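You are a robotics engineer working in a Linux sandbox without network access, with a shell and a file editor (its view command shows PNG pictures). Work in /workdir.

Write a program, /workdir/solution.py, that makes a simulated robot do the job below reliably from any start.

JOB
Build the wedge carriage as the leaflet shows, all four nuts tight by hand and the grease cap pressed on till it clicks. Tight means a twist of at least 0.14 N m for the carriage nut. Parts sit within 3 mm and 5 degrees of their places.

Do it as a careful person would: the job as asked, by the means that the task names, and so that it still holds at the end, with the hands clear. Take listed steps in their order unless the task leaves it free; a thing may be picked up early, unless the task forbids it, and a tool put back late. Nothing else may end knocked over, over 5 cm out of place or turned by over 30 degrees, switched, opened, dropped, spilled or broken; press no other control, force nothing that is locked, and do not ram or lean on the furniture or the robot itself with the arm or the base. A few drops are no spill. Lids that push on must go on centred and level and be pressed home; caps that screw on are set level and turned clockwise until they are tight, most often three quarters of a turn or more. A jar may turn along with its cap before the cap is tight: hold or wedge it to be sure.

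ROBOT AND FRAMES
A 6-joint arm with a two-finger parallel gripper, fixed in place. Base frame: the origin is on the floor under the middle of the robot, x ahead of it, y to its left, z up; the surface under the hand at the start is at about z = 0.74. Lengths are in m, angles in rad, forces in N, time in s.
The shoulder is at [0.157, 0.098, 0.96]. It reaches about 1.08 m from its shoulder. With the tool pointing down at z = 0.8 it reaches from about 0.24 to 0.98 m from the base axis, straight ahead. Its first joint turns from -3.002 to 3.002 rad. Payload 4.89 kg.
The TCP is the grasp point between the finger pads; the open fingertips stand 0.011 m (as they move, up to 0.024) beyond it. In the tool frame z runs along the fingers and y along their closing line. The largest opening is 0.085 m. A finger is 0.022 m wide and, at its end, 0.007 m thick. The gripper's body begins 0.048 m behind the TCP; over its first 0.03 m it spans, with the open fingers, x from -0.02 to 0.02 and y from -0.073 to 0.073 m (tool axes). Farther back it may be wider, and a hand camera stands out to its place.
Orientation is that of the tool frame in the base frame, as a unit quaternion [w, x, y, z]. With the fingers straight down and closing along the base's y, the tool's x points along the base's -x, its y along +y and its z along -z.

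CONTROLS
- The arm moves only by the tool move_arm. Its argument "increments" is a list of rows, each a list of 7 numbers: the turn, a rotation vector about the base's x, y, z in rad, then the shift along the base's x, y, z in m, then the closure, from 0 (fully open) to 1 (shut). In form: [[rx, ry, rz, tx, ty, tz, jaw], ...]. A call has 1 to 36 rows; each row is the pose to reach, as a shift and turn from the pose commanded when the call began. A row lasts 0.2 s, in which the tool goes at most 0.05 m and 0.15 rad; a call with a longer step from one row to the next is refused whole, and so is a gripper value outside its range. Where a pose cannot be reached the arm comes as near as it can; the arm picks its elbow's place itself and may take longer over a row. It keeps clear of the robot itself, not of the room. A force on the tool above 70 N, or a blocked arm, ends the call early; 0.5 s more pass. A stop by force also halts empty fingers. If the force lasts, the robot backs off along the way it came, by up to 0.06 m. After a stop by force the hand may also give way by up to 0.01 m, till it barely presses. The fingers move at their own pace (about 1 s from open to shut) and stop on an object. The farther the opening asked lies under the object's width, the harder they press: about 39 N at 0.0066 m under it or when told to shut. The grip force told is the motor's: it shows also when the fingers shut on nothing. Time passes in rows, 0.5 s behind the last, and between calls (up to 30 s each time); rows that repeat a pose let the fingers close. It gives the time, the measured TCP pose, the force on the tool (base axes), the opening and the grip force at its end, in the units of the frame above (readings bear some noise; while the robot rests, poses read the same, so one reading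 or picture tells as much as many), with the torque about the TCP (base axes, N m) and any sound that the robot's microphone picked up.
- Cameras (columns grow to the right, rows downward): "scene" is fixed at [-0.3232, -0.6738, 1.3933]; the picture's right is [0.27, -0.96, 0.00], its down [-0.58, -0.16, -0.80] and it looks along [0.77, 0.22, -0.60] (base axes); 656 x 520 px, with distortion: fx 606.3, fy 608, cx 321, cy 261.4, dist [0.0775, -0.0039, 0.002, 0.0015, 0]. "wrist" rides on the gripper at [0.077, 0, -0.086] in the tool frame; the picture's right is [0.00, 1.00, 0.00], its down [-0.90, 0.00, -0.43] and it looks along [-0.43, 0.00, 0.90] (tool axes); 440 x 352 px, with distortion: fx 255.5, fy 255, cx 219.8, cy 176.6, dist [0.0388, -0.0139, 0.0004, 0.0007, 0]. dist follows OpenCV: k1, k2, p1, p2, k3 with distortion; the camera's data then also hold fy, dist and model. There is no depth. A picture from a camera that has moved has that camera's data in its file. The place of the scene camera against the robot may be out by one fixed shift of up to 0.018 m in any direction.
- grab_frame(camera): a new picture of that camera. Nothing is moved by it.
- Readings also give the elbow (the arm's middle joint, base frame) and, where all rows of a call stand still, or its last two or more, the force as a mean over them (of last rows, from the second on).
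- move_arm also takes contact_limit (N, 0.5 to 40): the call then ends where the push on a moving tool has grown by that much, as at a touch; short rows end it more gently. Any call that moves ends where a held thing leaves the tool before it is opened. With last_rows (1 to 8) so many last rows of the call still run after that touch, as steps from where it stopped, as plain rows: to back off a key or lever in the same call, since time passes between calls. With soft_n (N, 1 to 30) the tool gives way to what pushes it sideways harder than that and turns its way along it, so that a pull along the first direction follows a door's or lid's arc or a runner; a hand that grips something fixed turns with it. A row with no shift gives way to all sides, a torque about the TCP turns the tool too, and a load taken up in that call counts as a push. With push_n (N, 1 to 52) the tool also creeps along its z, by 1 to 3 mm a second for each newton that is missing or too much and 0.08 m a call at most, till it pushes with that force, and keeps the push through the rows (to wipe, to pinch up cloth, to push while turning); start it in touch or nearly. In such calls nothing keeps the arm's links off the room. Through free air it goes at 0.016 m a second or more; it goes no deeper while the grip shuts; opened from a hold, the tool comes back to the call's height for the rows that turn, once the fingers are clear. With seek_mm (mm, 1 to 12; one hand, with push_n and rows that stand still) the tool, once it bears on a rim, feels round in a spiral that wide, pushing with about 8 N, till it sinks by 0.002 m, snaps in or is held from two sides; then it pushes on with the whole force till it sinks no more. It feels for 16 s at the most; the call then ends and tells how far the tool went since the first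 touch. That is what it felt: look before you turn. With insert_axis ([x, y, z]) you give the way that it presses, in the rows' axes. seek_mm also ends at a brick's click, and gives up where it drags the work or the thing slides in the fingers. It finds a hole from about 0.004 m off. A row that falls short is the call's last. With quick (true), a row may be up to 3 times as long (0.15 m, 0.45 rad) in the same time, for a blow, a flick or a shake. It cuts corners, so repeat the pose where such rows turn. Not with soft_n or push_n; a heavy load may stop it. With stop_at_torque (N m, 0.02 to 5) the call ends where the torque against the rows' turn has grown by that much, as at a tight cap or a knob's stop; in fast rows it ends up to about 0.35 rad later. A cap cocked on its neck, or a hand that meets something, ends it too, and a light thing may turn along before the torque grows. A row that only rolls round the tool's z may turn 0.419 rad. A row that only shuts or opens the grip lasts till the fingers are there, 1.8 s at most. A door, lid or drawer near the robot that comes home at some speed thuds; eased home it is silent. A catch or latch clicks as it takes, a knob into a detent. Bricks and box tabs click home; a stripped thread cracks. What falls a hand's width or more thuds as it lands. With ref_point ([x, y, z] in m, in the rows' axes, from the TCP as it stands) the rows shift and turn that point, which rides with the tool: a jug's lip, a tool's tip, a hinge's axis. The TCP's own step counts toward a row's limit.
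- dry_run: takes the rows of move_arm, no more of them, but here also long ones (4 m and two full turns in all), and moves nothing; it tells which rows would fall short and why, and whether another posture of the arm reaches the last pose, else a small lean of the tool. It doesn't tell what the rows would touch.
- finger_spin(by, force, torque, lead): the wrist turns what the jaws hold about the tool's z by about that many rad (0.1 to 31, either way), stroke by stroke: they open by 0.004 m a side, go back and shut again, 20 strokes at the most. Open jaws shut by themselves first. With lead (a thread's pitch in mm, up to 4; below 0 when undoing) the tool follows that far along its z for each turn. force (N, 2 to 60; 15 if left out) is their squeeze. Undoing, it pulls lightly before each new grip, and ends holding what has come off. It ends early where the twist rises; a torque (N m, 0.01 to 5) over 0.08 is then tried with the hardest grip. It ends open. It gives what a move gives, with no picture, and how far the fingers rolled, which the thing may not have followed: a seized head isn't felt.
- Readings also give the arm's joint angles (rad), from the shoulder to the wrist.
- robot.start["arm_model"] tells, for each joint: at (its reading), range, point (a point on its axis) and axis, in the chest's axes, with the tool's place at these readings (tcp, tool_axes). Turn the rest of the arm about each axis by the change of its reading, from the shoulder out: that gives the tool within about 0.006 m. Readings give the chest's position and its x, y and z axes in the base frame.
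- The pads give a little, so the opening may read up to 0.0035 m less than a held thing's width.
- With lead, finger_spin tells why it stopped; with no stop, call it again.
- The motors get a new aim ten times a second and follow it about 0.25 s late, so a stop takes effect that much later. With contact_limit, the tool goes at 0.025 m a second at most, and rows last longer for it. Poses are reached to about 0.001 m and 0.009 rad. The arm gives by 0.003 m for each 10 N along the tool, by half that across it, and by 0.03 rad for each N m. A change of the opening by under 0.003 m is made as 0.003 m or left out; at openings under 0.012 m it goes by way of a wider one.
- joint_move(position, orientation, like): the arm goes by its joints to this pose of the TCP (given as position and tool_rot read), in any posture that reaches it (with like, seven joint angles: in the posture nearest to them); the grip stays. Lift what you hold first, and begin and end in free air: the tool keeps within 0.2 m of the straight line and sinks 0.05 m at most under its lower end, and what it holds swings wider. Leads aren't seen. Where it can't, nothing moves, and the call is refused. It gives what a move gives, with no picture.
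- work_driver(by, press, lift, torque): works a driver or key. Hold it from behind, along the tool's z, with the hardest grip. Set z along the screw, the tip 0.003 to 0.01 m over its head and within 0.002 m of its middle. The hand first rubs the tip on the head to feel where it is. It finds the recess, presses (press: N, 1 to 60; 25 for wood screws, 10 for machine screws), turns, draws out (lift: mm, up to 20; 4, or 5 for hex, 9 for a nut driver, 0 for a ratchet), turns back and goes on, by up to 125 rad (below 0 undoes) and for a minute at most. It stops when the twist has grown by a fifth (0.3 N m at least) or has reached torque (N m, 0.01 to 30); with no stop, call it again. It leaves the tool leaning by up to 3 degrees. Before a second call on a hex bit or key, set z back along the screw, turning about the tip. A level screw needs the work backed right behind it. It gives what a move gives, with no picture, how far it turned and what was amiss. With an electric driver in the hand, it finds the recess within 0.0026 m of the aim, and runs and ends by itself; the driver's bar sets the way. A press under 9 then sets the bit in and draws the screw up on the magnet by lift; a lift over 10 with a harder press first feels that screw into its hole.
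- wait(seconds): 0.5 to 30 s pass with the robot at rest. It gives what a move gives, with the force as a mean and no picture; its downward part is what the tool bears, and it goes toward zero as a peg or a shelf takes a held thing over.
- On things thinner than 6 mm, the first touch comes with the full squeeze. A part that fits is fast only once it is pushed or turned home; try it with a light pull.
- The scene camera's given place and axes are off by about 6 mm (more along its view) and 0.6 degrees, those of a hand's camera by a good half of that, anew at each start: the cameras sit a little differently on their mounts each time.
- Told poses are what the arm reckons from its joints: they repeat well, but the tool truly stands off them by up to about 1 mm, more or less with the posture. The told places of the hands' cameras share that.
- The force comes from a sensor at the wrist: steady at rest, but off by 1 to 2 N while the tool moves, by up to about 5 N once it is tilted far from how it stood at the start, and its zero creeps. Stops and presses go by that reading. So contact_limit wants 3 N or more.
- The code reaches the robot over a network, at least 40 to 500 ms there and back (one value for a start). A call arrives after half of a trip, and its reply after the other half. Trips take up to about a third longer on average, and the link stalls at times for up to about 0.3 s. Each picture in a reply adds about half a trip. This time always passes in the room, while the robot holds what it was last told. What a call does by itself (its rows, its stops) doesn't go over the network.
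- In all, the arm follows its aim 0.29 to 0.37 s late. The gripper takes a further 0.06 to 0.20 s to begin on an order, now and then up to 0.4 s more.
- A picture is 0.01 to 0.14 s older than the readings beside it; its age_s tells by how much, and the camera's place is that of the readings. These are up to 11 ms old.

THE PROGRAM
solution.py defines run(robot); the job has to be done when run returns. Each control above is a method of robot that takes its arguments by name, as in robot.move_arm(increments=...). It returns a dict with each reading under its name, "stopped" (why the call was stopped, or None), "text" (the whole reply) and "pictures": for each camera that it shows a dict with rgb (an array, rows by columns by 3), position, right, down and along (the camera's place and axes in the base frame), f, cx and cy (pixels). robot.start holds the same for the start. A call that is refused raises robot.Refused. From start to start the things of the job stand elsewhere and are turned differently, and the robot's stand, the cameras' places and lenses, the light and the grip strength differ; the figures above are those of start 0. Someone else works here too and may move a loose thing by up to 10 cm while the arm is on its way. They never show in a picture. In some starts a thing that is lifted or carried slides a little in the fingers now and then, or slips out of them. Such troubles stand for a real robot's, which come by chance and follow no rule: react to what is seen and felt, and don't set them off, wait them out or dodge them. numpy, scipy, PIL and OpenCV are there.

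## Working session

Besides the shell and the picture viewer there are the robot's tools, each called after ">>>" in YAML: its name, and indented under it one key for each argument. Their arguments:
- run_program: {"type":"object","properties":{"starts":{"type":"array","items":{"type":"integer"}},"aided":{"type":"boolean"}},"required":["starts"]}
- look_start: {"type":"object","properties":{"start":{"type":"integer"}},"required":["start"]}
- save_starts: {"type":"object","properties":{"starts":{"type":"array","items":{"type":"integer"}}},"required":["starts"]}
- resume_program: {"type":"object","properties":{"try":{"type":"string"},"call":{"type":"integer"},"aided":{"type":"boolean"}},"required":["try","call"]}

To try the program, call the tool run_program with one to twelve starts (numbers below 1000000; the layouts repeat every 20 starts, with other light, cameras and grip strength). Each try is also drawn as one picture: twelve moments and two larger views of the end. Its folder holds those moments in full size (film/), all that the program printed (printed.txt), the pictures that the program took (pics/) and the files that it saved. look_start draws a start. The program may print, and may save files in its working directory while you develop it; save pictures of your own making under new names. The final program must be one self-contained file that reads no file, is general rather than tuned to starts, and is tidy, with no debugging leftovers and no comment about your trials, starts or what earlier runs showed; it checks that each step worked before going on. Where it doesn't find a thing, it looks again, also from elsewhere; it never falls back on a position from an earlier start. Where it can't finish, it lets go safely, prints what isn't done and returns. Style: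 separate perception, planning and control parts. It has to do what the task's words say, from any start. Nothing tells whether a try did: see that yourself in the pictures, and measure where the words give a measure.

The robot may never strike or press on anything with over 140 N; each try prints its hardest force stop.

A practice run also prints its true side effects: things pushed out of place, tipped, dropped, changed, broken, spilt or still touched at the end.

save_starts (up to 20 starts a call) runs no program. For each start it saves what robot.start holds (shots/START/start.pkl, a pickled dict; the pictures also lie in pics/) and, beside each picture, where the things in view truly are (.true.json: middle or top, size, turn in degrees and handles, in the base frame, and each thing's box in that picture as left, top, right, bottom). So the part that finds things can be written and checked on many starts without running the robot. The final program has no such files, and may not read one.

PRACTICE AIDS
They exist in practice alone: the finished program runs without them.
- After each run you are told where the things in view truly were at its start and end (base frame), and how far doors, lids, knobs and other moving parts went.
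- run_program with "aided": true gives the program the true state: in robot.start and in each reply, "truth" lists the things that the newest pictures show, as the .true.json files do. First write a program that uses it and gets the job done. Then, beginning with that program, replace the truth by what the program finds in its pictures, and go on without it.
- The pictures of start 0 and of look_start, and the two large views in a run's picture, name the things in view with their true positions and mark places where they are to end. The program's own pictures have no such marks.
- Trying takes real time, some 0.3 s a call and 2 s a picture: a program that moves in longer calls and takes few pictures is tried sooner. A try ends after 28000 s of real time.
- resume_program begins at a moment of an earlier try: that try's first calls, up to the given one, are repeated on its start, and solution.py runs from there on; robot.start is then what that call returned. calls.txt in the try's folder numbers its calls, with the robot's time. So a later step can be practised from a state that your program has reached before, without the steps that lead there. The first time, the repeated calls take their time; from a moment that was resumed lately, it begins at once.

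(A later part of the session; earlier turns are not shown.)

View /workdir/tmp/a.png

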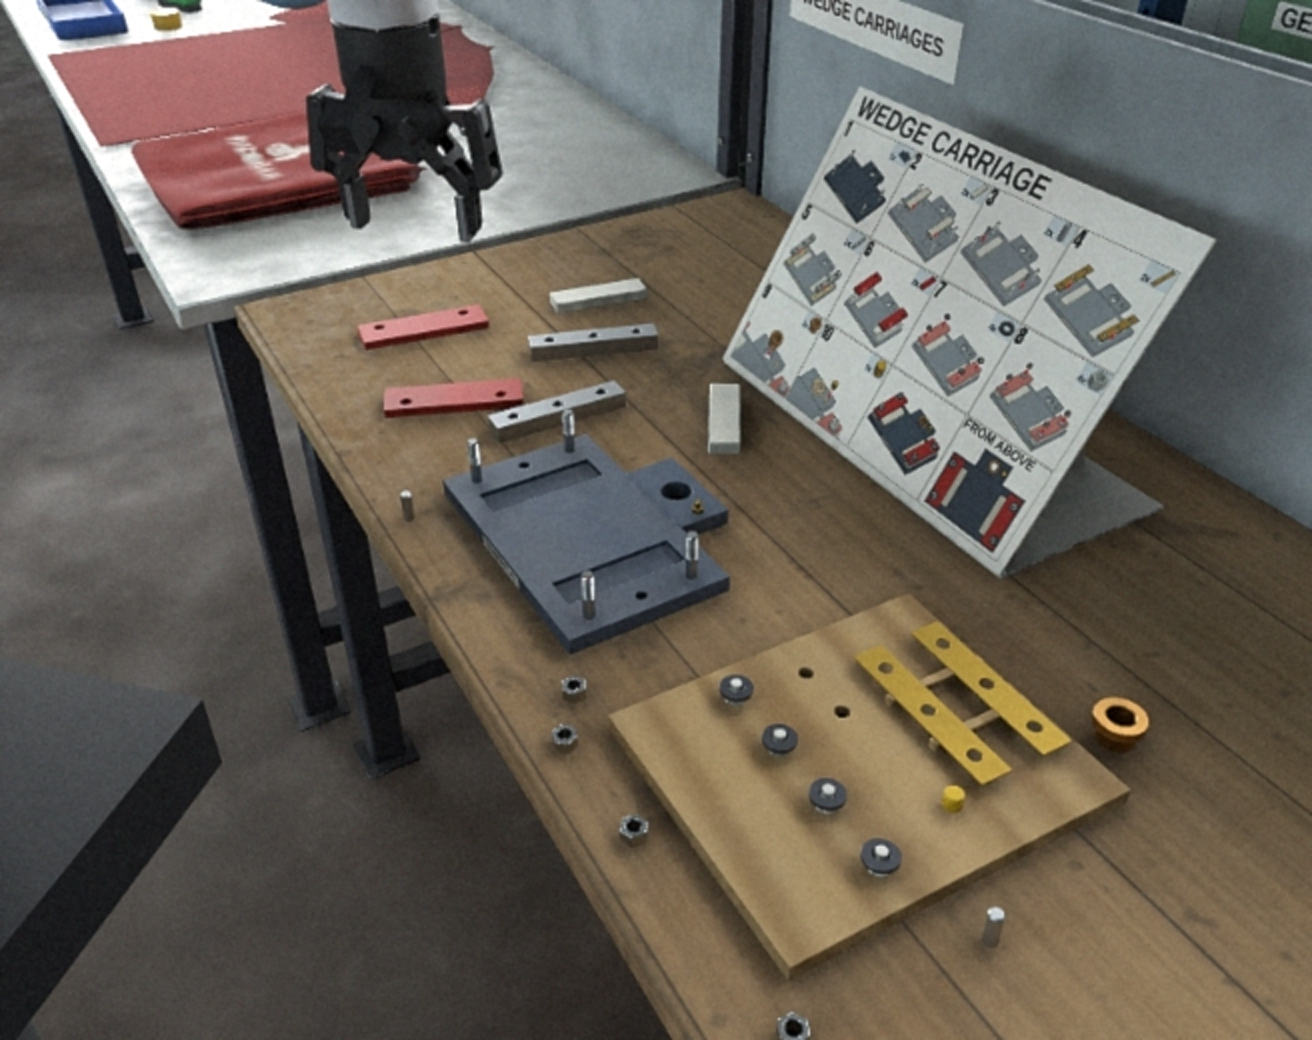

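View /workdir/tmp/b.png

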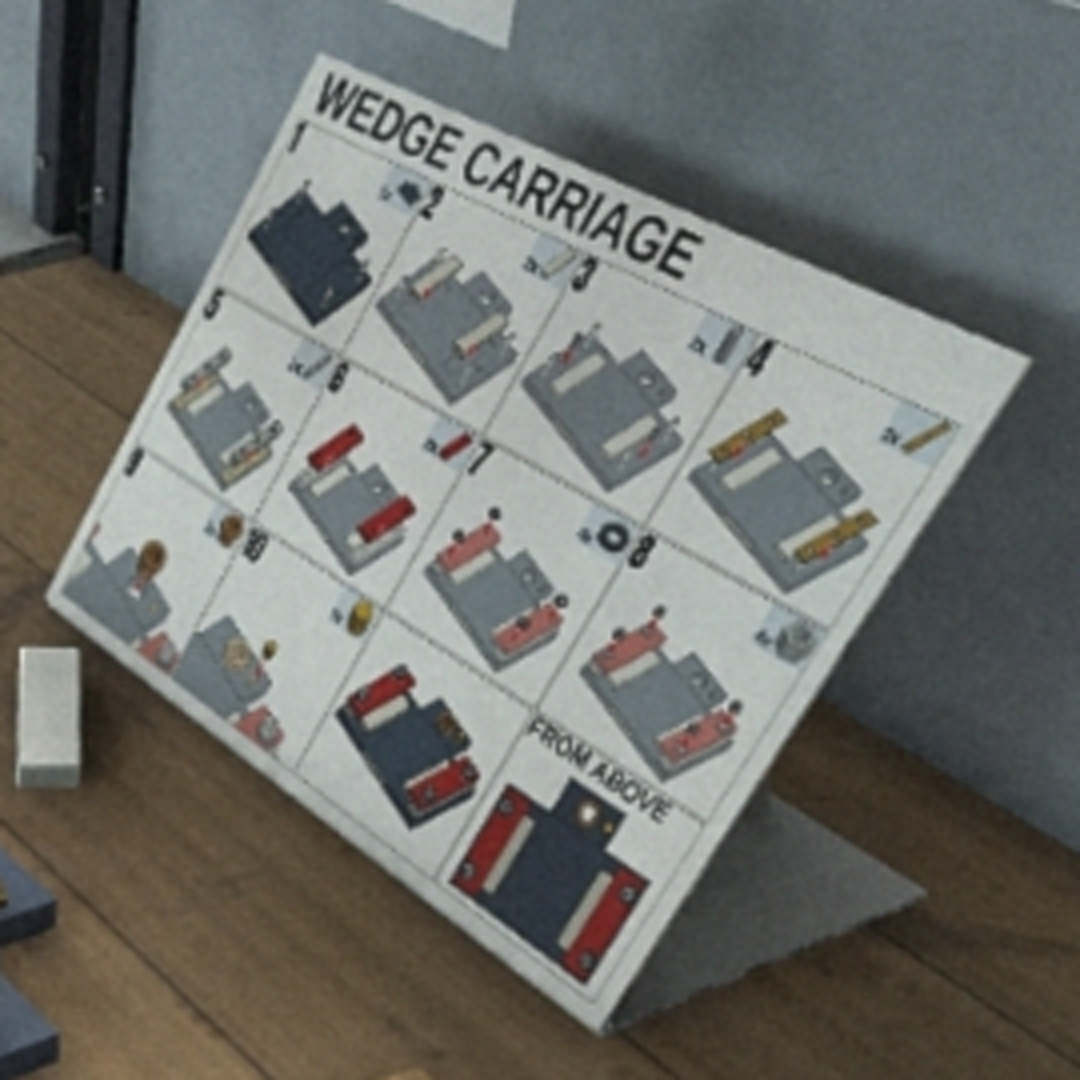

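View /workdir/tmp/m0.png

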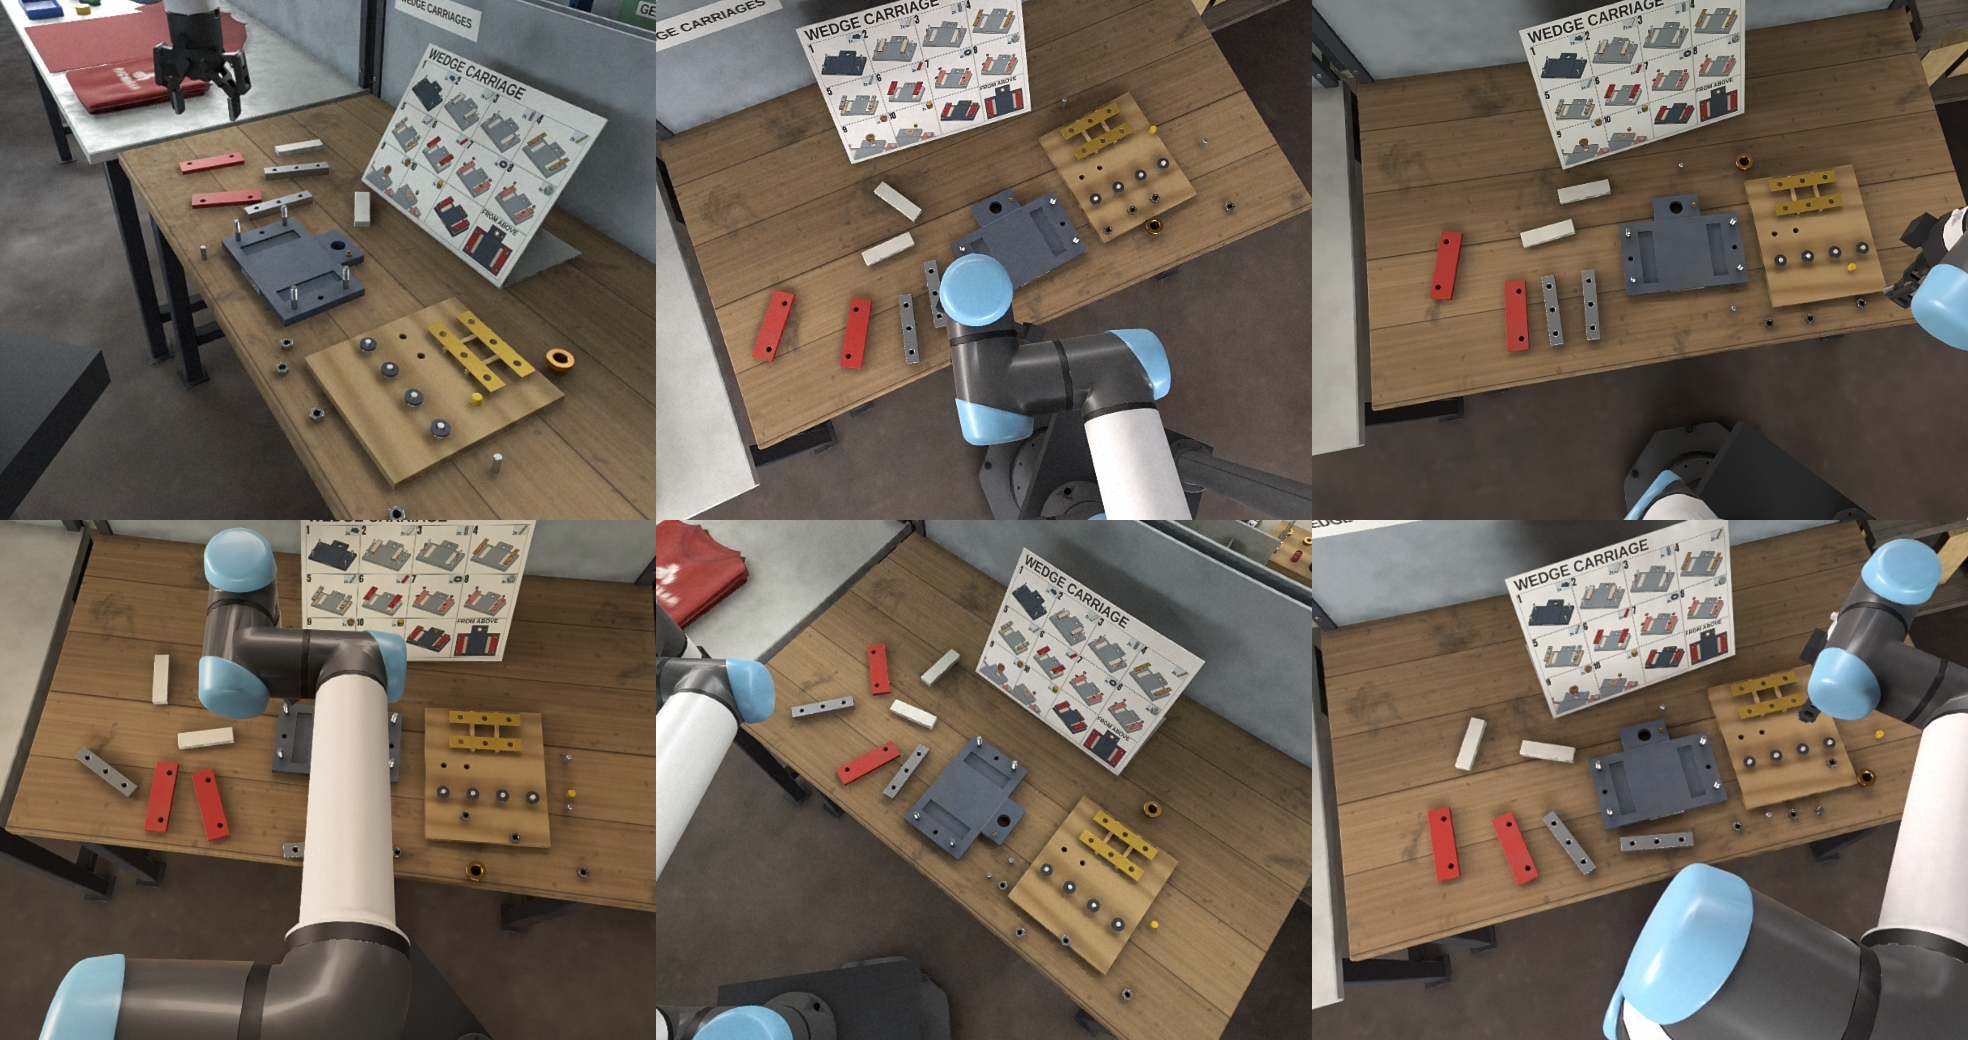

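View /workdir/tmp/m1.png

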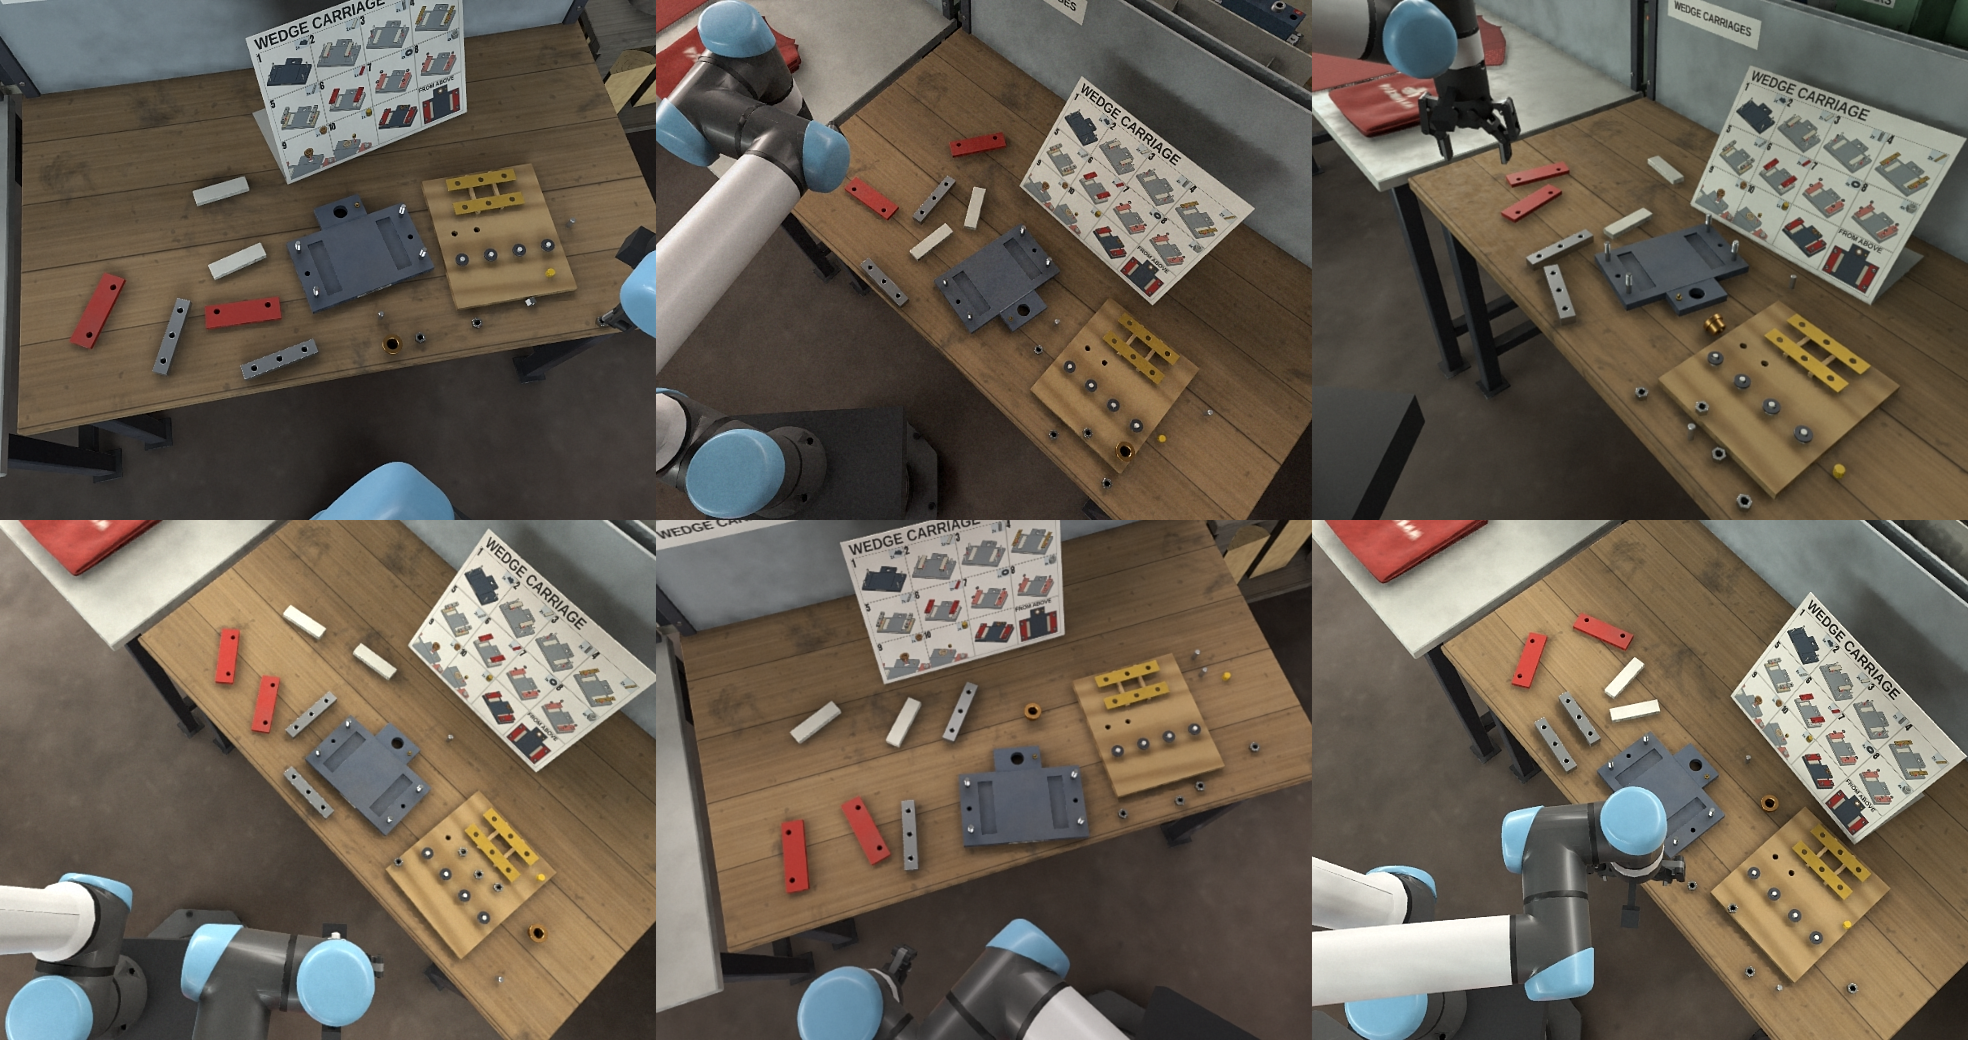

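View /workdir/tmp/m2.png

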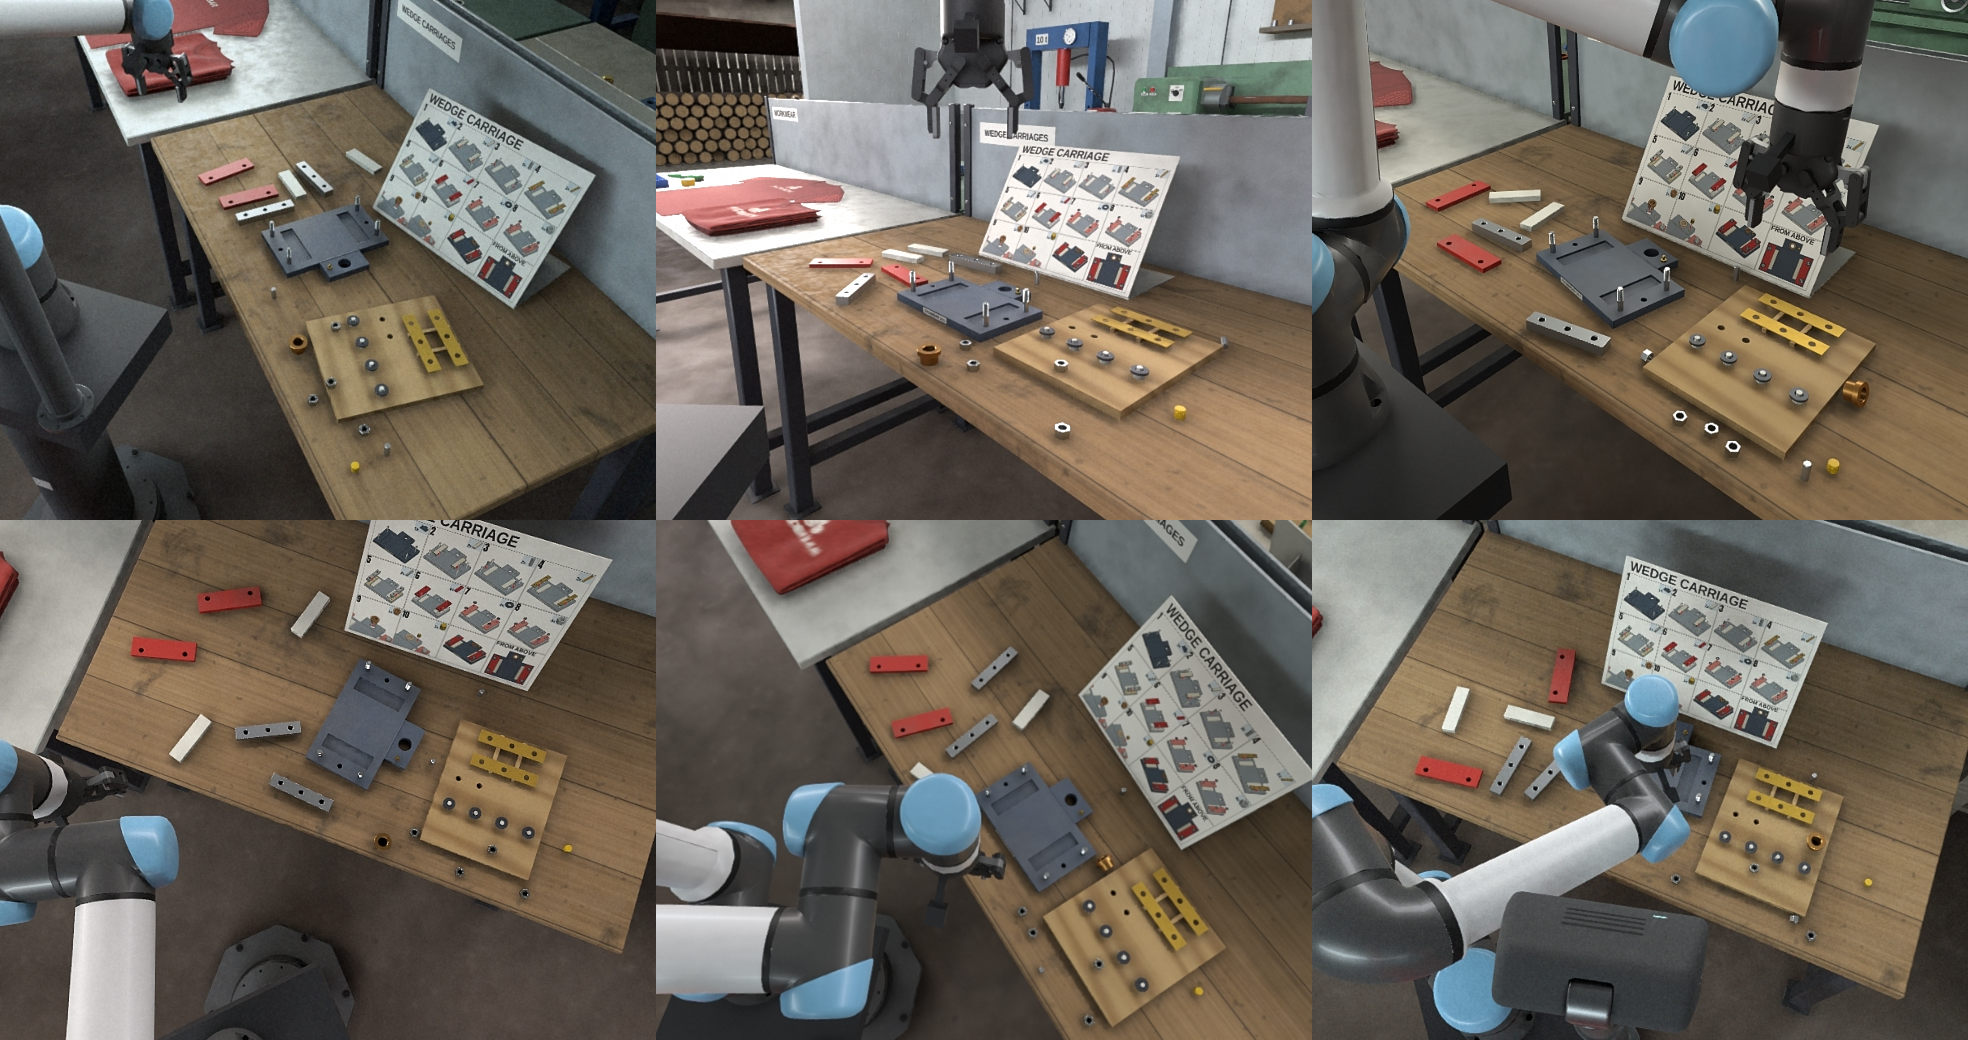

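```bash
cd /workdir; python3 -c "
import pickle,json,numpy as np
for i in range(20):
    d=pickle.load(open(f'shots/{i}/start.pkl','rb'))
    t=json.load(open(f'shots/{i}/pics/000_scene.true.json'))['things']
    s=d['pictures']['scene'];w=d['pictures']['wrist']
    print(i,d['position'],d['tool_rot'],'chest',d['chest position'],'cam',s['position'],s['f'],w['f'],w['rgb'].shape, len(t))
    print('    ',d['joint angles'],[ (x['name'],x['centre'],x['yaw'],x['size']) for x in t if x['name'] in('carriage plate',)], set(x['name'] for x in t)-{'carriage plate','wear pad','dowel pin','brass shim','spacer bar','keeper bar','thick washer','flanged bush'})
"
```

```text
0 [0.4987, -0.2464, 1.0085] [0.0, 0.0, 1.0, 0.0] chest [-0.0002, -0.0001, 0.9601] cam [-0.3232 -0.6738  1.3933] 606.3 255.5 (352, 440, 3) 16
     [-0.78, 0.04, 0.0, 1.88, 1.92, 1.571, -0.782] [('carriage plate', [0.486, -0.4, 0.769], -134.0, [0.25, 0.2, 0.059])] set()
1 [0.3561, -0.2432, 1.0271] [0.0, 0.0, 1.0, 0.0] chest [-0.0, 0.0, 0.9601] cam [ 0.3108 -0.144   1.8625] 542.9 255.5 (352, 440, 3) 16
     [-1.045, -0.286, 0.0, 2.112, 1.824, 1.571, -1.045] [('carriage plate', [0.365, -0.47, 0.769], -130.0, [0.25, 0.2, 0.059])] set()
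2 [0.1386, -0.5171, 1.0536] [0.0, 0.0, 1.0, 0.0] chest [0.0, 0.0001, 0.9599] cam [ 0.3601 -0.1337  1.8126] 535.8 255.5 (352, 440, 3) 16
     [-1.679, 0.056, 0.0, 1.742, 1.798, 1.571, -1.679] [('carriage plate', [0.455, -0.441, 0.769], -137.0, [0.25, 0.2, 0.059])] set()
3 [0.5471, -0.2438, 1.0233] [0.0, -0.001, 1.0, 0.001] chest [0.0002, 0.0, 0.96] cam [ 0.1435 -0.0429  1.8065] 576.9 255.5 (352, 440, 3) 16
     [-0.712, 0.127, 0.0, 1.744, 1.871, 1.571, -0.714] [('carriage plate', [0.476, -0.34, 0.769], 46.0, [0.25, 0.2, 0.059])] set()
4 [0.5898, 0.0615, 1.0012] [0.0, 0.0, 1.0, 0.0] chest [-0.0001, -0.0001, 0.9598] cam [ 0.1039 -0.3215  1.7726] 499.4 255.5 (352, 440, 3) 16
     [-0.138, 0.117, 0.0, 1.815, 1.934, 1.571, -0.138] [('carriage plate', [0.47, -0.363, 0.769], 136.0, [0.25, 0.2, 0.059])] set()
5 [0.2214, -0.5362, 1.0113] [0.001, 0.002, 1.0, -0.001] chest [-0.0001, -0.0, 0.9601] cam [ 0.2616 -0.017   1.7958] 551.8 255.5 (352, 440, 3) 16
     [-1.52, 0.169, 0.0, 1.726, 1.899, 1.569, -1.518] [('carriage plate', [0.421, -0.378, 0.769], -135.0, [0.25, 0.2, 0.059])] set()
6 [0.0701, -0.5536, 1.0446] [0.0, 0.001, 1.0, 0.0] chest [-0.0001, 0.0, 0.9599] cam [ 0.2657 -0.1151  1.8053] 587.5 255.5 (352, 440, 3) 16
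     [-1.798, 0.134, 0.0, 1.679, 1.813, 1.571, -1.796] [('carriage plate', [0.466, -0.515, 0.769], -124.0, [0.25, 0.2, 0.059])] set()
7 [0.5543, -0.0847, 1.0733] [0.0, 0.001, 1.0, 0.001] chest [-0.0, 0.0, 0.96] cam [ 0.0581 -0.3621  1.8138] 496.0 255.5 (352, 440, 3) 16
     [-0.442, -0.007, 0.0, 1.756, 1.751, 1.569, -0.44] [('carriage plate', [0.424, -0.433, 0.769], 123.0, [0.25, 0.2, 0.059])] set()
8 [0.4834, -0.2307, 0.9931] [0.0, 0.0, 1.0, -0.001] chest [-0.0, -0.0002, 0.9599] cam [-0.2959 -0.563   1.4458] 581.2 255.5 (352, 440, 3) 16
     [-0.78, 0.002, 0.0, 1.962, 1.963, 1.573, -0.78] [('carriage plate', [0.519, -0.559, 0.769], 121.0, [0.25, 0.2, 0.059])] set()
9 [0.1555, -0.4184, 1.0335] [0.0, 0.0, 1.0, 0.0] chest [-0.0001, 0.0, 0.9601] cam [ 0.2234 -0.4089  1.8382] 503.3 255.5 (352, 440, 3) 16
     [-1.663, -0.166, 0.0, 2.005, 1.838, 1.571, -1.663] [('carriage plate', [0.55, -0.509, 0.769], -132.0, [0.25, 0.2, 0.059])] set()
10 [0.5557, 0.0101, 0.9988] [0.0, 0.0, 1.0, 0.0] chest [0.0001, 0.0, 0.9599] cam [ 0.4513 -0.0848  1.8379] 560.6 255.5 (352, 440, 3) 16
     [-0.253, 0.03, 0.0, 1.916, 1.946, 1.571, -0.253] [('carriage plate', [0.544, -0.423, 0.769], -147.0, [0.25, 0.2, 0.059])] set()
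11 [0.2669, -0.3694, 1.0829] [0.0, 0.0, 1.0, 0.0] chest [-0.0001, 0.0, 0.9601] cam [ 0.0202 -0.3876  2.1076] 675.8 255.5 (352, 440, 3) 16
     [-1.382, -0.206, 0.0, 1.908, 1.702, 1.571, -1.382] [('carriage plate', [0.545, -0.415, 0.769], -136.0, [0.25, 0.2, 0.059])] set()
12 [0.5297, -0.0377, 1.0313] [0.0, 0.0, 1.0, 0.0] chest [-0.0001, 0.0, 0.96] cam [-0.5249 -0.7758  1.7226] 646.9 255.5 (352, 440, 3) 16
     [-0.368, -0.058, 0.0, 1.915, 1.857, 1.571, -0.368] [('carriage plate', [0.495, -0.429, 0.769], 135.0, [0.25, 0.2, 0.059])] set()
13 [0.3424, -0.4346, 1.0876] [-0.001, 0.0, 1.0, 0.001] chest [0.0, -0.0, 0.9599] cam [-0.3506 -0.4881  1.1277] 538.5 255.5 (352, 440, 3) 16
     [-1.257, 0.03, 0.0, 1.681, 1.71, 1.571, -1.257] [('carriage plate', [0.612, -0.42, 0.769], -135.0, [0.25, 0.2, 0.059])] set()
14 [0.4809, -0.3614, 1.0184] [0.0, 0.0, 1.0, 0.0] chest [0.0, 0.0, 0.9601] cam [-0.0996 -0.6312  1.3678] 619.2 255.5 (352, 440, 3) 16
     [-0.953, 0.154, 0.0, 1.726, 1.88, 1.571, -0.953] [('carriage plate', [0.591, 0.001, 0.769], -103.0, [0.25, 0.2, 0.059])] set()
15 [0.5602, -0.0201, 1.0662] [0.0, 0.0, 1.0, 0.0] chest [0.0001, 0.0001, 0.9599] cam [ 0.3351 -0.3023  1.8695] 540.8 255.5 (352, 440, 3) 16
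     [-0.311, -0.005, 0.0, 1.773, 1.766, 1.571, -0.311] [('carriage plate', [0.551, -0.523, 0.769], 127.0, [0.25, 0.2, 0.059])] set()
16 [0.2597, -0.3468, 1.0754] [0.0, 0.001, 1.0, 0.0] chest [0.0001, -0.0, 0.96] cam [ 0.1222 -0.4191  1.8439] 512.2 255.5 (352, 440, 3) 16
     [-1.389, -0.265, 0.0, 1.97, 1.705, 1.571, -1.389] [('carriage plate', [0.456, -0.484, 0.769], -135.0, [0.25, 0.2, 0.059])] set()
17 [0.2921, -0.3899, 0.9811] [0.001, 0.001, 1.0, 0.001] chest [-0.0002, -0.0, 0.9599] cam [-0.1599 -0.1896  2.1222] 696.0 255.5 (352, 440, 3) 16
     [-1.333, -0.056, 0.0, 2.049, 1.993, 1.569, -1.333] [('carriage plate', [0.416, -0.472, 0.769], -131.0, [0.25, 0.2, 0.059])] set()
18 [0.1353, -0.5089, 1.068] [0.0, 0.0, 1.0, 0.0] chest [-0.0001, 0.0001, 0.96] cam [0.2903 0.061  1.8382] 593.5 255.5 (352, 440, 3) 16
     [-1.688, 0.028, 0.0, 1.735, 1.763, 1.571, -1.688] [('carriage plate', [0.415, -0.396, 0.769], -129.0, [0.25, 0.2, 0.059])] set()
19 [0.5053, -0.118, 0.9944] [-0.001, 0.001, 1.0, 0.0] chest [0.0, 0.0, 0.96] cam [-0.0546 -0.497   2.1387] 696.0 255.5 (352, 440, 3) 16
     [-0.553, -0.051, 0.0, 2.009, 1.955, 1.571, -0.553] [('carriage plate', [0.436, -0.426, 0.769], 52.0, [0.25, 0.2, 0.059])] set()
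```

```bash
cd /workdir; python3 -c "
import pickle,json,numpy as np
for i in range(20):
    t=json.load(open(f'shots/{i}/pics/000_scene.true.json'))['things']
    print(i)
    for n in ['wear pad','dowel pin','spacer bar','keeper bar','flanged bush','brass shim']:
        print('   ',n,[(x['centre'],x['yaw'],x['tilt']) for x in t if x['name']==n], set(tuple(x['size']) for x in t if x['name']==n))
" | cut -c1-170 | head -150
```

```text
0
    wear pad [([0.686, -0.463, 0.746], -77.0, 0), ([0.905, -0.262, 0.746], -145.0, 0)] {(0.03, 0.11, 0.013)}
    dowel pin [([0.456, -0.226, 0.754], -49.0, 0), ([0.16, -0.749, 0.754], 44.0, 0)] {(0.01, 0.01, 0.028)}
    spacer bar [([0.65, -0.301, 0.749], -136.0, 0), ([0.793, -0.292, 0.749], 27.0, 0)] {(0.026, 0.14, 0.018)}
    keeper bar [([0.652, -0.187, 0.745], -156.0, 0), ([0.783, -0.094, 0.745], 37.0, 0)] {(0.042, 0.14, 0.01)}
    flanged bush [([0.352, -0.824, 0.751], 110.0, 0)] {(0.036, 0.036, 0.023)}
    brass shim [([0.32, -0.695, 0.763], -45.0, 0), ([0.359, -0.733, 0.763], -45.0, 0)] {(0.026, 0.14, 0.002)}
1
    wear pad [([0.603, -0.35, 0.746], -43.0, 0), ([0.626, -0.456, 0.746], 75.0, 0)] {(0.03, 0.11, 0.013)}
    dowel pin [([0.369, -0.805, 0.754], 155.0, 0), ([0.054, -0.82, 0.754], -93.0, 0)] {(0.01, 0.01, 0.028)}
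    spacer bar [([0.472, -0.297, 0.749], -147.0, 0), ([0.494, -0.211, 0.749], 30.0, 0)] {(0.026, 0.14, 0.018)}
    keeper bar [([0.756, -0.117, 0.745], -172.0, 0), ([0.592, -0.163, 0.745], 15.0, 0)] {(0.042, 0.14, 0.01)}
    flanged bush [([0.095, -0.6, 0.751], -4.0, 0)] {(0.036, 0.036, 0.023)}
    brass shim [([0.258, -0.744, 0.763], -40.0, 0), ([0.299, -0.779, 0.763], -40.0, 0)] {(0.026, 0.14, 0.002)}
2
    wear pad [([0.692, -0.294, 0.746], 143.0, 0), ([0.686, -0.413, 0.746], 139.0, 0)] {(0.03, 0.11, 0.013)}
    dowel pin [([0.291, -0.387, 0.754], 2.0, 0), ([0.55, -0.577, 0.754], 124.0, 0)] {(0.01, 0.01, 0.028)}
    spacer bar [([0.527, -0.226, 0.749], 42.0, 0), ([0.583, -0.172, 0.749], -134.0, 0)] {(0.026, 0.14, 0.018)}
    keeper bar [([0.637, -0.121, 0.745], -138.0, 0), ([0.817, -0.119, 0.745], 31.0, 0)] {(0.042, 0.14, 0.01)}
    flanged bush [([0.446, -0.664, 0.751], 31.0, 0)] {(0.036, 0.036, 0.023)}
    brass shim [([0.285, -0.66, 0.763], -45.0, 0), ([0.323, -0.698, 0.763], -45.0, 0)] {(0.026, 0.14, 0.002)}
3
    wear pad [([0.835, -0.157, 0.746], 54.0, 0), ([0.666, -0.155, 0.746], -30.0, 0)] {(0.03, 0.11, 0.013)}
    dowel pin [([0.187, -0.686, 0.754], -27.0, 0), ([0.115, -0.615, 0.754], -132.0, 0)] {(0.01, 0.01, 0.028)}
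    spacer bar [([0.341, -0.195, 0.749], 145.0, 0), ([0.722, 0.04, 0.749], -75.0, 0)] {(0.026, 0.14, 0.018)}
    keeper bar [([0.618, -0.017, 0.745], -133.0, 0), ([0.546, -0.082, 0.745], -111.0, 0)] {(0.042, 0.14, 0.01)}
    flanged bush [([0.134, -0.394, 0.751], 10.0, 0)] {(0.036, 0.036, 0.023)}
    brass shim [([0.307, -0.582, 0.763], -42.0, 0), ([0.347, -0.618, 0.763], -42.0, 0)] {(0.026, 0.14, 0.002)}
4
    wear pad [([0.704, -0.242, 0.746], 148.0, 0), ([0.826, -0.317, 0.746], 42.0, 0)] {(0.03, 0.11, 0.013)}
    dowel pin [([0.33, -0.421, 0.754], -132.0, 0), ([0.306, -0.373, 0.754], -48.0, 0)] {(0.01, 0.01, 0.028)}
    spacer bar [([0.558, -0.217, 0.749], -129.0, 0), ([0.741, -0.034, 0.749], -173.0, 0)] {(0.026, 0.14, 0.018)}
    keeper bar [([0.591, -0.132, 0.745], 25.0, 0), ([0.839, -0.166, 0.745], 93.0, 0)] {(0.042, 0.14, 0.01)}
    flanged bush [([0.407, -0.733, 0.751], 107.0, 0)] {(0.036, 0.036, 0.023)}
    brass shim [([0.32, -0.624, 0.763], -45.0, 0), ([0.358, -0.663, 0.763], -45.0, 0)] {(0.026, 0.14, 0.002)}
5
    wear pad [([0.628, -0.301, 0.746], -68.0, 0), ([0.773, -0.234, 0.746], 18.0, 0)] {(0.03, 0.11, 0.013)}
    dowel pin [([0.179, -0.406, 0.754], 102.0, 0), ([0.471, -0.502, 0.754], 147.0, 0)] {(0.01, 0.01, 0.028)}
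    spacer bar [([0.34, -0.25, 0.749], 125.0, 0), ([0.486, -0.161, 0.749], -111.0, 0)] {(0.026, 0.14, 0.018)}
    keeper bar [([0.572, -0.1, 0.745], -123.0, 0), ([0.695, -0.039, 0.745], -135.0, 0)] {(0.042, 0.14, 0.01)}
    flanged bush [([0.048, -0.575, 0.751], 87.0, 0)] {(0.036, 0.036, 0.023)}
    brass shim [([0.277, -0.62, 0.763], -45.0, 0), ([0.315, -0.658, 0.763], -45.0, 0)] {(0.026, 0.14, 0.002)}
6
    wear pad [([0.634, -0.357, 0.746], -29.0, 0), ([0.756, -0.458, 0.746], -36.0, 0)] {(0.03, 0.11, 0.013)}
    dowel pin [([0.147, -0.797, 0.754], 39.0, 0), ([0.346, -0.423, 0.754], 44.0, 0)] {(0.01, 0.01, 0.028)}
    spacer bar [([0.638, -0.171, 0.749], -158.0, 0), ([0.451, -0.249, 0.749], 146.0, 0)] {(0.026, 0.14, 0.018)}
    keeper bar [([0.785, -0.131, 0.745], -163.0, 0), ([0.561, -0.281, 0.745], -47.0, 0)] {(0.042, 0.14, 0.01)}
    flanged bush [([0.299, -0.388, 0.751], -16.0, 0)] {(0.036, 0.036, 0.023)}
    brass shim [([0.297, -0.738, 0.763], -44.0, 0), ([0.336, -0.776, 0.763], -44.0, 0)] {(0.026, 0.14, 0.002)}
7
    wear pad [([0.539, -0.269, 0.746], -141.0, 0), ([0.625, -0.374, 0.746], 75.0, 0)] {(0.03, 0.11, 0.013)}
    dowel pin [([0.33, -0.544, 0.754], -61.0, 0), ([0.136, -0.827, 0.754], 85.0, 0)] {(0.01, 0.01, 0.028)}
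    spacer bar [([0.44, -0.161, 0.749], 133.0, 0), ([0.65, -0.277, 0.749], 52.0, 0)] {(0.026, 0.14, 0.018)}
    keeper bar [([0.663, -0.121, 0.745], 141.0, 0), ([0.808, -0.388, 0.745], 10.0, 0)] {(0.042, 0.14, 0.01)}
    flanged bush [([0.067, -0.646, 0.765], -36.0, 0)] {(0.036, 0.036, 0.023)}
    brass shim [([0.25, -0.695, 0.763], -45.0, 0), ([0.288, -0.733, 0.763], -45.0, 0)] {(0.026, 0.14, 0.002)}
8
    wear pad [([0.659, -0.451, 0.746], -132.0, 0), ([0.877, -0.512, 0.746], 127.0, 0)] {(0.03, 0.11, 0.013)}
    dowel pin [([0.506, -0.767, 0.754], 0.0, 0), ([0.175, -0.598, 0.754], 145.0, 0)] {(0.01, 0.01, 0.028)}
    spacer bar [([0.433, -0.355, 0.749], -65.0, 0), ([0.555, -0.331, 0.749], -134.0, 0)] {(0.026, 0.14, 0.018)}
    keeper bar [([0.825, -0.22, 0.745], -147.0, 0), ([0.711, -0.236, 0.745], -123.0, 0)] {(0.042, 0.14, 0.01)}
    flanged bush [([0.38, -0.631, 0.756], 86.0, 75)] {(0.036, 0.036, 0.023)}
    brass shim [([0.32, -0.766, 0.763], -45.0, 0), ([0.359, -0.804, 0.763], -45.0, 0)] {(0.026, 0.14, 0.002)}
9
    wear pad [([0.911, -0.332, 0.746], -34.0, 0), ([0.813, -0.505, 0.746], -37.0, 0)] {(0.03, 0.11, 0.013)}
    dowel pin [([0.116, -0.761, 0.754], 36.0, 0), ([0.621, -0.678, 0.754], 173.0, 0)] {(0.01, 0.01, 0.028)}
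    spacer bar [([0.668, -0.36, 0.749], -134.0, 0), ([0.481, -0.361, 0.749], 136.0, 0)] {(0.026, 0.14, 0.018)}
    keeper bar [([0.693, -0.251, 0.745], -97.0, 0), ([0.813, -0.15, 0.745], -92.0, 0)] {(0.042, 0.14, 0.01)}
    flanged bush [([0.207, -0.842, 0.751], 14.0, 0)] {(0.036, 0.036, 0.023)}
    brass shim [([0.365, -0.759, 0.763], -48.0, 0), ([0.401, -0.799, 0.763], -48.0, 0)] {(0.026, 0.14, 0.002)}
10
    wear pad [([1.003, -0.358, 0.746], 160.0, 0), ([0.839, -0.447, 0.746], -176.0, 0)] {(0.03, 0.11, 0.013)}
    dowel pin [([0.353, -0.885, 0.754], 139.0, 0), ([0.323, -0.852, 0.754], -178.0, 0)] {(0.01, 0.01, 0.028)}
    spacer bar [([0.741, -0.523, 0.749], -173.0, 0), ([0.7, -0.24, 0.749], 34.0, 0)] {(0.026, 0.14, 0.018)}
    keeper bar [([0.785, -0.207, 0.745], -122.0, 0), ([0.88, -0.099, 0.745], 39.0, 0)] {(0.042, 0.14, 0.01)}
    flanged bush [([0.605, -0.595, 0.751], -54.0, 0)] {(0.036, 0.036, 0.023)}
    brass shim [([0.426, -0.73, 0.763], -45.0, 0), ([0.465, -0.769, 0.763], -45.0, 0)] {(0.026, 0.14, 0.002)}
11
    wear pad [([0.72, -0.326, 0.746], 17.0, 0), ([0.802, -0.296, 0.746], -124.0, 0)] {(0.03, 0.11, 0.013)}
    dowel pin [([0.153, -0.65, 0.754], 76.0, 0), ([0.62, -0.581, 0.754], -16.0, 0)] {(0.01, 0.01, 0.028)}
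    spacer bar [([0.689, -0.204, 0.749], 128.0, 0), ([0.62, -0.16, 0.749], -52.0, 0)] {(0.026, 0.14, 0.018)}
    keeper bar [([0.923, -0.233, 0.745], -22.0, 0), ([0.831, -0.071, 0.745], 81.0, 0)] {(0.042, 0.14, 0.01)}
    flanged bush [([0.521, -0.629, 0.751], -136.0, 0)] {(0.036, 0.036, 0.023)}
    brass shim [([0.388, -0.734, 0.763], -44.0, 0), ([0.427, -0.771, 0.763], -44.0, 0)] {(0.026, 0.14, 0.002)}
12
    wear pad [([0.675, -0.268, 0.746], -44.0, 0), ([0.832, -0.406, 0.746], 149.0, 0)] {(0.03, 0.11, 0.013)}
    dowel pin [([0.045, -0.689, 0.754], -26.0, 0), ([0.309, -0.373, 0.754], 55.0, 0)] {(0.01, 0.01, 0.028)}
    spacer bar [([0.713, -0.312, 0.749], 142.0, 0), ([0.549, -0.249, 0.749], -137.0, 0)] {(0.026, 0.14, 0.018)}
    keeper bar [([0.595, -0.185, 0.745], -138.0, 0), ([0.67, -0.088, 0.745], -126.0, 0)] {(0.042, 0.14, 0.01)}
    flanged bush [([0.201, -0.469, 0.751], 171.0, 0)] {(0.036, 0.036, 0.023)}
    brass shim [([0.28, -0.689, 0.763], -55.0, 0), ([0.312, -0.733, 0.763], -55.0, 0)] {(0.026, 0.14, 0.002)}
13
    wear pad [([0.898, -0.217, 0.746], 152.0, 0), ([0.954, -0.271, 0.746], -27.0, 0)] {(0.03, 0.11, 0.013)}
    dowel pin [([0.741, -0.54, 0.754], -20.0, 0), ([0.478, -0.829, 0.745], -106.0, 90)] {(0.01, 0.01, 0.028)}
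    spacer bar [([0.848, -0.398, 0.749], -35.0, 0), ([0.665, -0.171, 0.749], 83.0, 0)] {(0.026, 0.14, 0.018)}
    keeper bar [([0.763, -0.247, 0.745], -50.0, 0), ([0.838, -0.084, 0.745], -175.0, 0)] {(0.042, 0.14, 0.01)}
    flanged bush [([0.383, -0.364, 0.751], -66.0, 0)] {(0.036, 0.036, 0.023)}
    brass shim [([0.474, -0.681, 0.763], -44.0, 0), ([0.513, -0.718, 0.763], -44.0, 0)] {(0.026, 0.14, 0.002)}
14
    wear pad [([0.655, 0.364, 0.746], -132.0, 0), ([0.634, 0.251, 0.746], 99.0, 0)] {(0.03, 0.11, 0.013)}
    dowel pin [([0.714, -0.17, 0.754], 38.0, 0), ([0.412, -0.461, 0.754], 129.0, 0)] {(0.01, 0.01, 0.028)}
    spacer bar [([0.405, -0.06, 0.749], -167.0, 0), ([0.528, 0.254, 0.749], 5.0, 0)] {(0.026, 0.14, 0.018)}
    keeper bar [([0.448, 0.253, 0.745], -180.0, 0), ([0.577, 0.46, 0.745], 91.0, 0)] {(0.042, 0.14, 0.01)}
    flanged bush [([0.573, -0.45, 0.756], 172.0, 74)] {(0.036, 0.036, 0.023)}
    brass shim [([0.618, -0.315, 0.763], 0.0, 0), ([0.672, -0.315, 0.763], 0.0, 0)] {(0.026, 0.14, 0.002)}
15
    wear pad [([0.695, -0.155, 0.746], -151.0, 0), ([0.847, -0.507, 0.746], -150.0, 0)] {(0.03, 0.11, 0.013)}
    dowel pin [([0.433, -0.605, 0.754], -179.0, 0), ([0.526, -0.765, 0.754], 25.0, 0)] {(0.01, 0.01, 0.028)}
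    spacer bar [([0.488, -0.324, 0.749], -49.0, 0), ([0.64, -0.314, 0.749], -18.0, 0)] {(0.026, 0.14, 0.018)}
    keeper bar [([0.953, -0.355, 0.745], -16.0, 0), ([0.905, -0.178, 0.745], 151.0, 0)] {(0.042, 0.14, 0.01)}
    flanged bush [([0.323, -0.436, 0.751], 83.0, 0)] {(0.036, 0.036, 0.023)}
    brass shim [([0.356, -0.73, 0.763], -45.0, 0), ([0.394, -0.769, 0.763], -45.0, 0)] {(0.026, 0.14, 0.002)}
16
    wear pad [([0.49, -0.228, 0.746], 153.0, 0), ([0.713, -0.413, 0.746], -116.0, 0)] {(0.03, 0.11, 0.013)}
    dowel pin [([0.552, -0.645, 0.754], -153.0, 0), ([0.152, -0.53, 0.754], -165.0, 0)] {(0.01, 0.01, 0.028)}
    spacer bar [([0.802, -0.307, 0.749], -122.0, 0), ([0.616, -0.29, 0.749], 53.0, 0)] {(0.026, 0.14, 0.018)}
    keeper bar [([0.628, -0.168, 0.745], -152.0, 0), ([0.771, -0.073, 0.745], -166.0, 0)] {(0.042, 0.14, 0.01)}
    flanged bush [([0.387, -0.628, 0.756], -49.0, 75)] {(0.036, 0.036, 0.023)}
    brass shim [([0.304, -0.741, 0.763], -47.0, 0), ([0.341, -0.78, 0.763], -47.0, 0)] {(0.026, 0.14, 0.002)}
17
    wear pad [([0.621, -0.244, 0.746], -39.0, 0), ([0.702, -0.099, 0.746], 55.0, 0)] {(0.03, 0.11, 0.013)}
    dowel pin [([0.347, -0.346, 0.754], -177.0, 0), ([0.249, -0.757, 0.754], 146.0, 0)] {(0.01, 0.01, 0.028)}
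    spacer bar [([0.472, -0.241, 0.749], -152.0, 0), ([0.522, -0.169, 0.749], -137.0, 0)] {(0.026, 0.14, 0.018)}
    keeper bar [([0.696, -0.349, 0.745], 61.0, 0), ([0.562, -0.04, 0.745], 144.0, 0)] {(0.042, 0.14, 0.01)}
    flanged bush [([0.117, -0.687, 0.765], 152.0, 0)] {(0.036, 0.036, 0.023)}
    brass shim [([0.214, -0.66, 0.763], -45.0, 0), ([0.252, -0.698, 0.763], -45.0, 0)] {(0.026, 0.14, 0.002)}
18
    wear pad [([0.656, -0.146, 0.746], 113.0, 0), ([0.569, -0.293, 0.746], -133.0, 0)] {(0.03, 0.11, 0.013)}
    dowel pin [([0.165, -0.375, 0.754], -176.0, 0), ([0.15, -0.758, 0.754], 9.0, 0)] {(0.01, 0.01, 0.028)}
    spacer bar [([0.31, -0.239, 0.749], 158.0, 0), ([0.541, -0.121, 0.749], -47.0, 0)] {(0.026, 0.14, 0.018)}
    keeper bar [([0.658, -0.289, 0.745], 45.0, 0), ([0.766, -0.019, 0.745], 156.0, 0)] {(0.042, 0.14, 0.01)}
    flanged bush [([0.22, -0.329, 0.751], -123.0, 0)] {(0.036, 0.036, 0.023)}
    brass shim [([0.25, -0.624, 0.763], -45.0, 0), ([0.288, -0.663, 0.763], -45.0, 0)] {(0.026, 0.14, 0.002)}
19
    wear pad [([0.684, -0.518, 0.746], 144.0, 0), ([0.742, -0.411, 0.746], 19.0, 0)] {(0.03, 0.11, 0.013)}
    dowel pin [([0.434, -0.898, 0.754], -102.0, 0), ([0.247, -0.511, 0.754], -134.0, 0)] {(0.01, 0.01, 0.028)}
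    spacer bar [([0.505, -0.628, 0.749], -63.0, 0), ([0.582, -0.312, 0.749], 49.0, 0)] {(0.026, 0.14, 0.018)}
    keeper bar [([0.638, -0.263, 0.745], -135.0, 0), ([0.771, -0.213, 0.745], 71.0, 0)] {(0.042, 0.14, 0.01)}
    flanged bush [([0.325, -0.84, 0.751], -143.0, 0)] {(0.036, 0.036, 0.023)}
    brass shim [([0.25, -0.766, 0.763], -45.0, 0), ([0.288, -0.804, 0.763], -45.0, 0)] {(0.026, 0.14, 0.002)}
```

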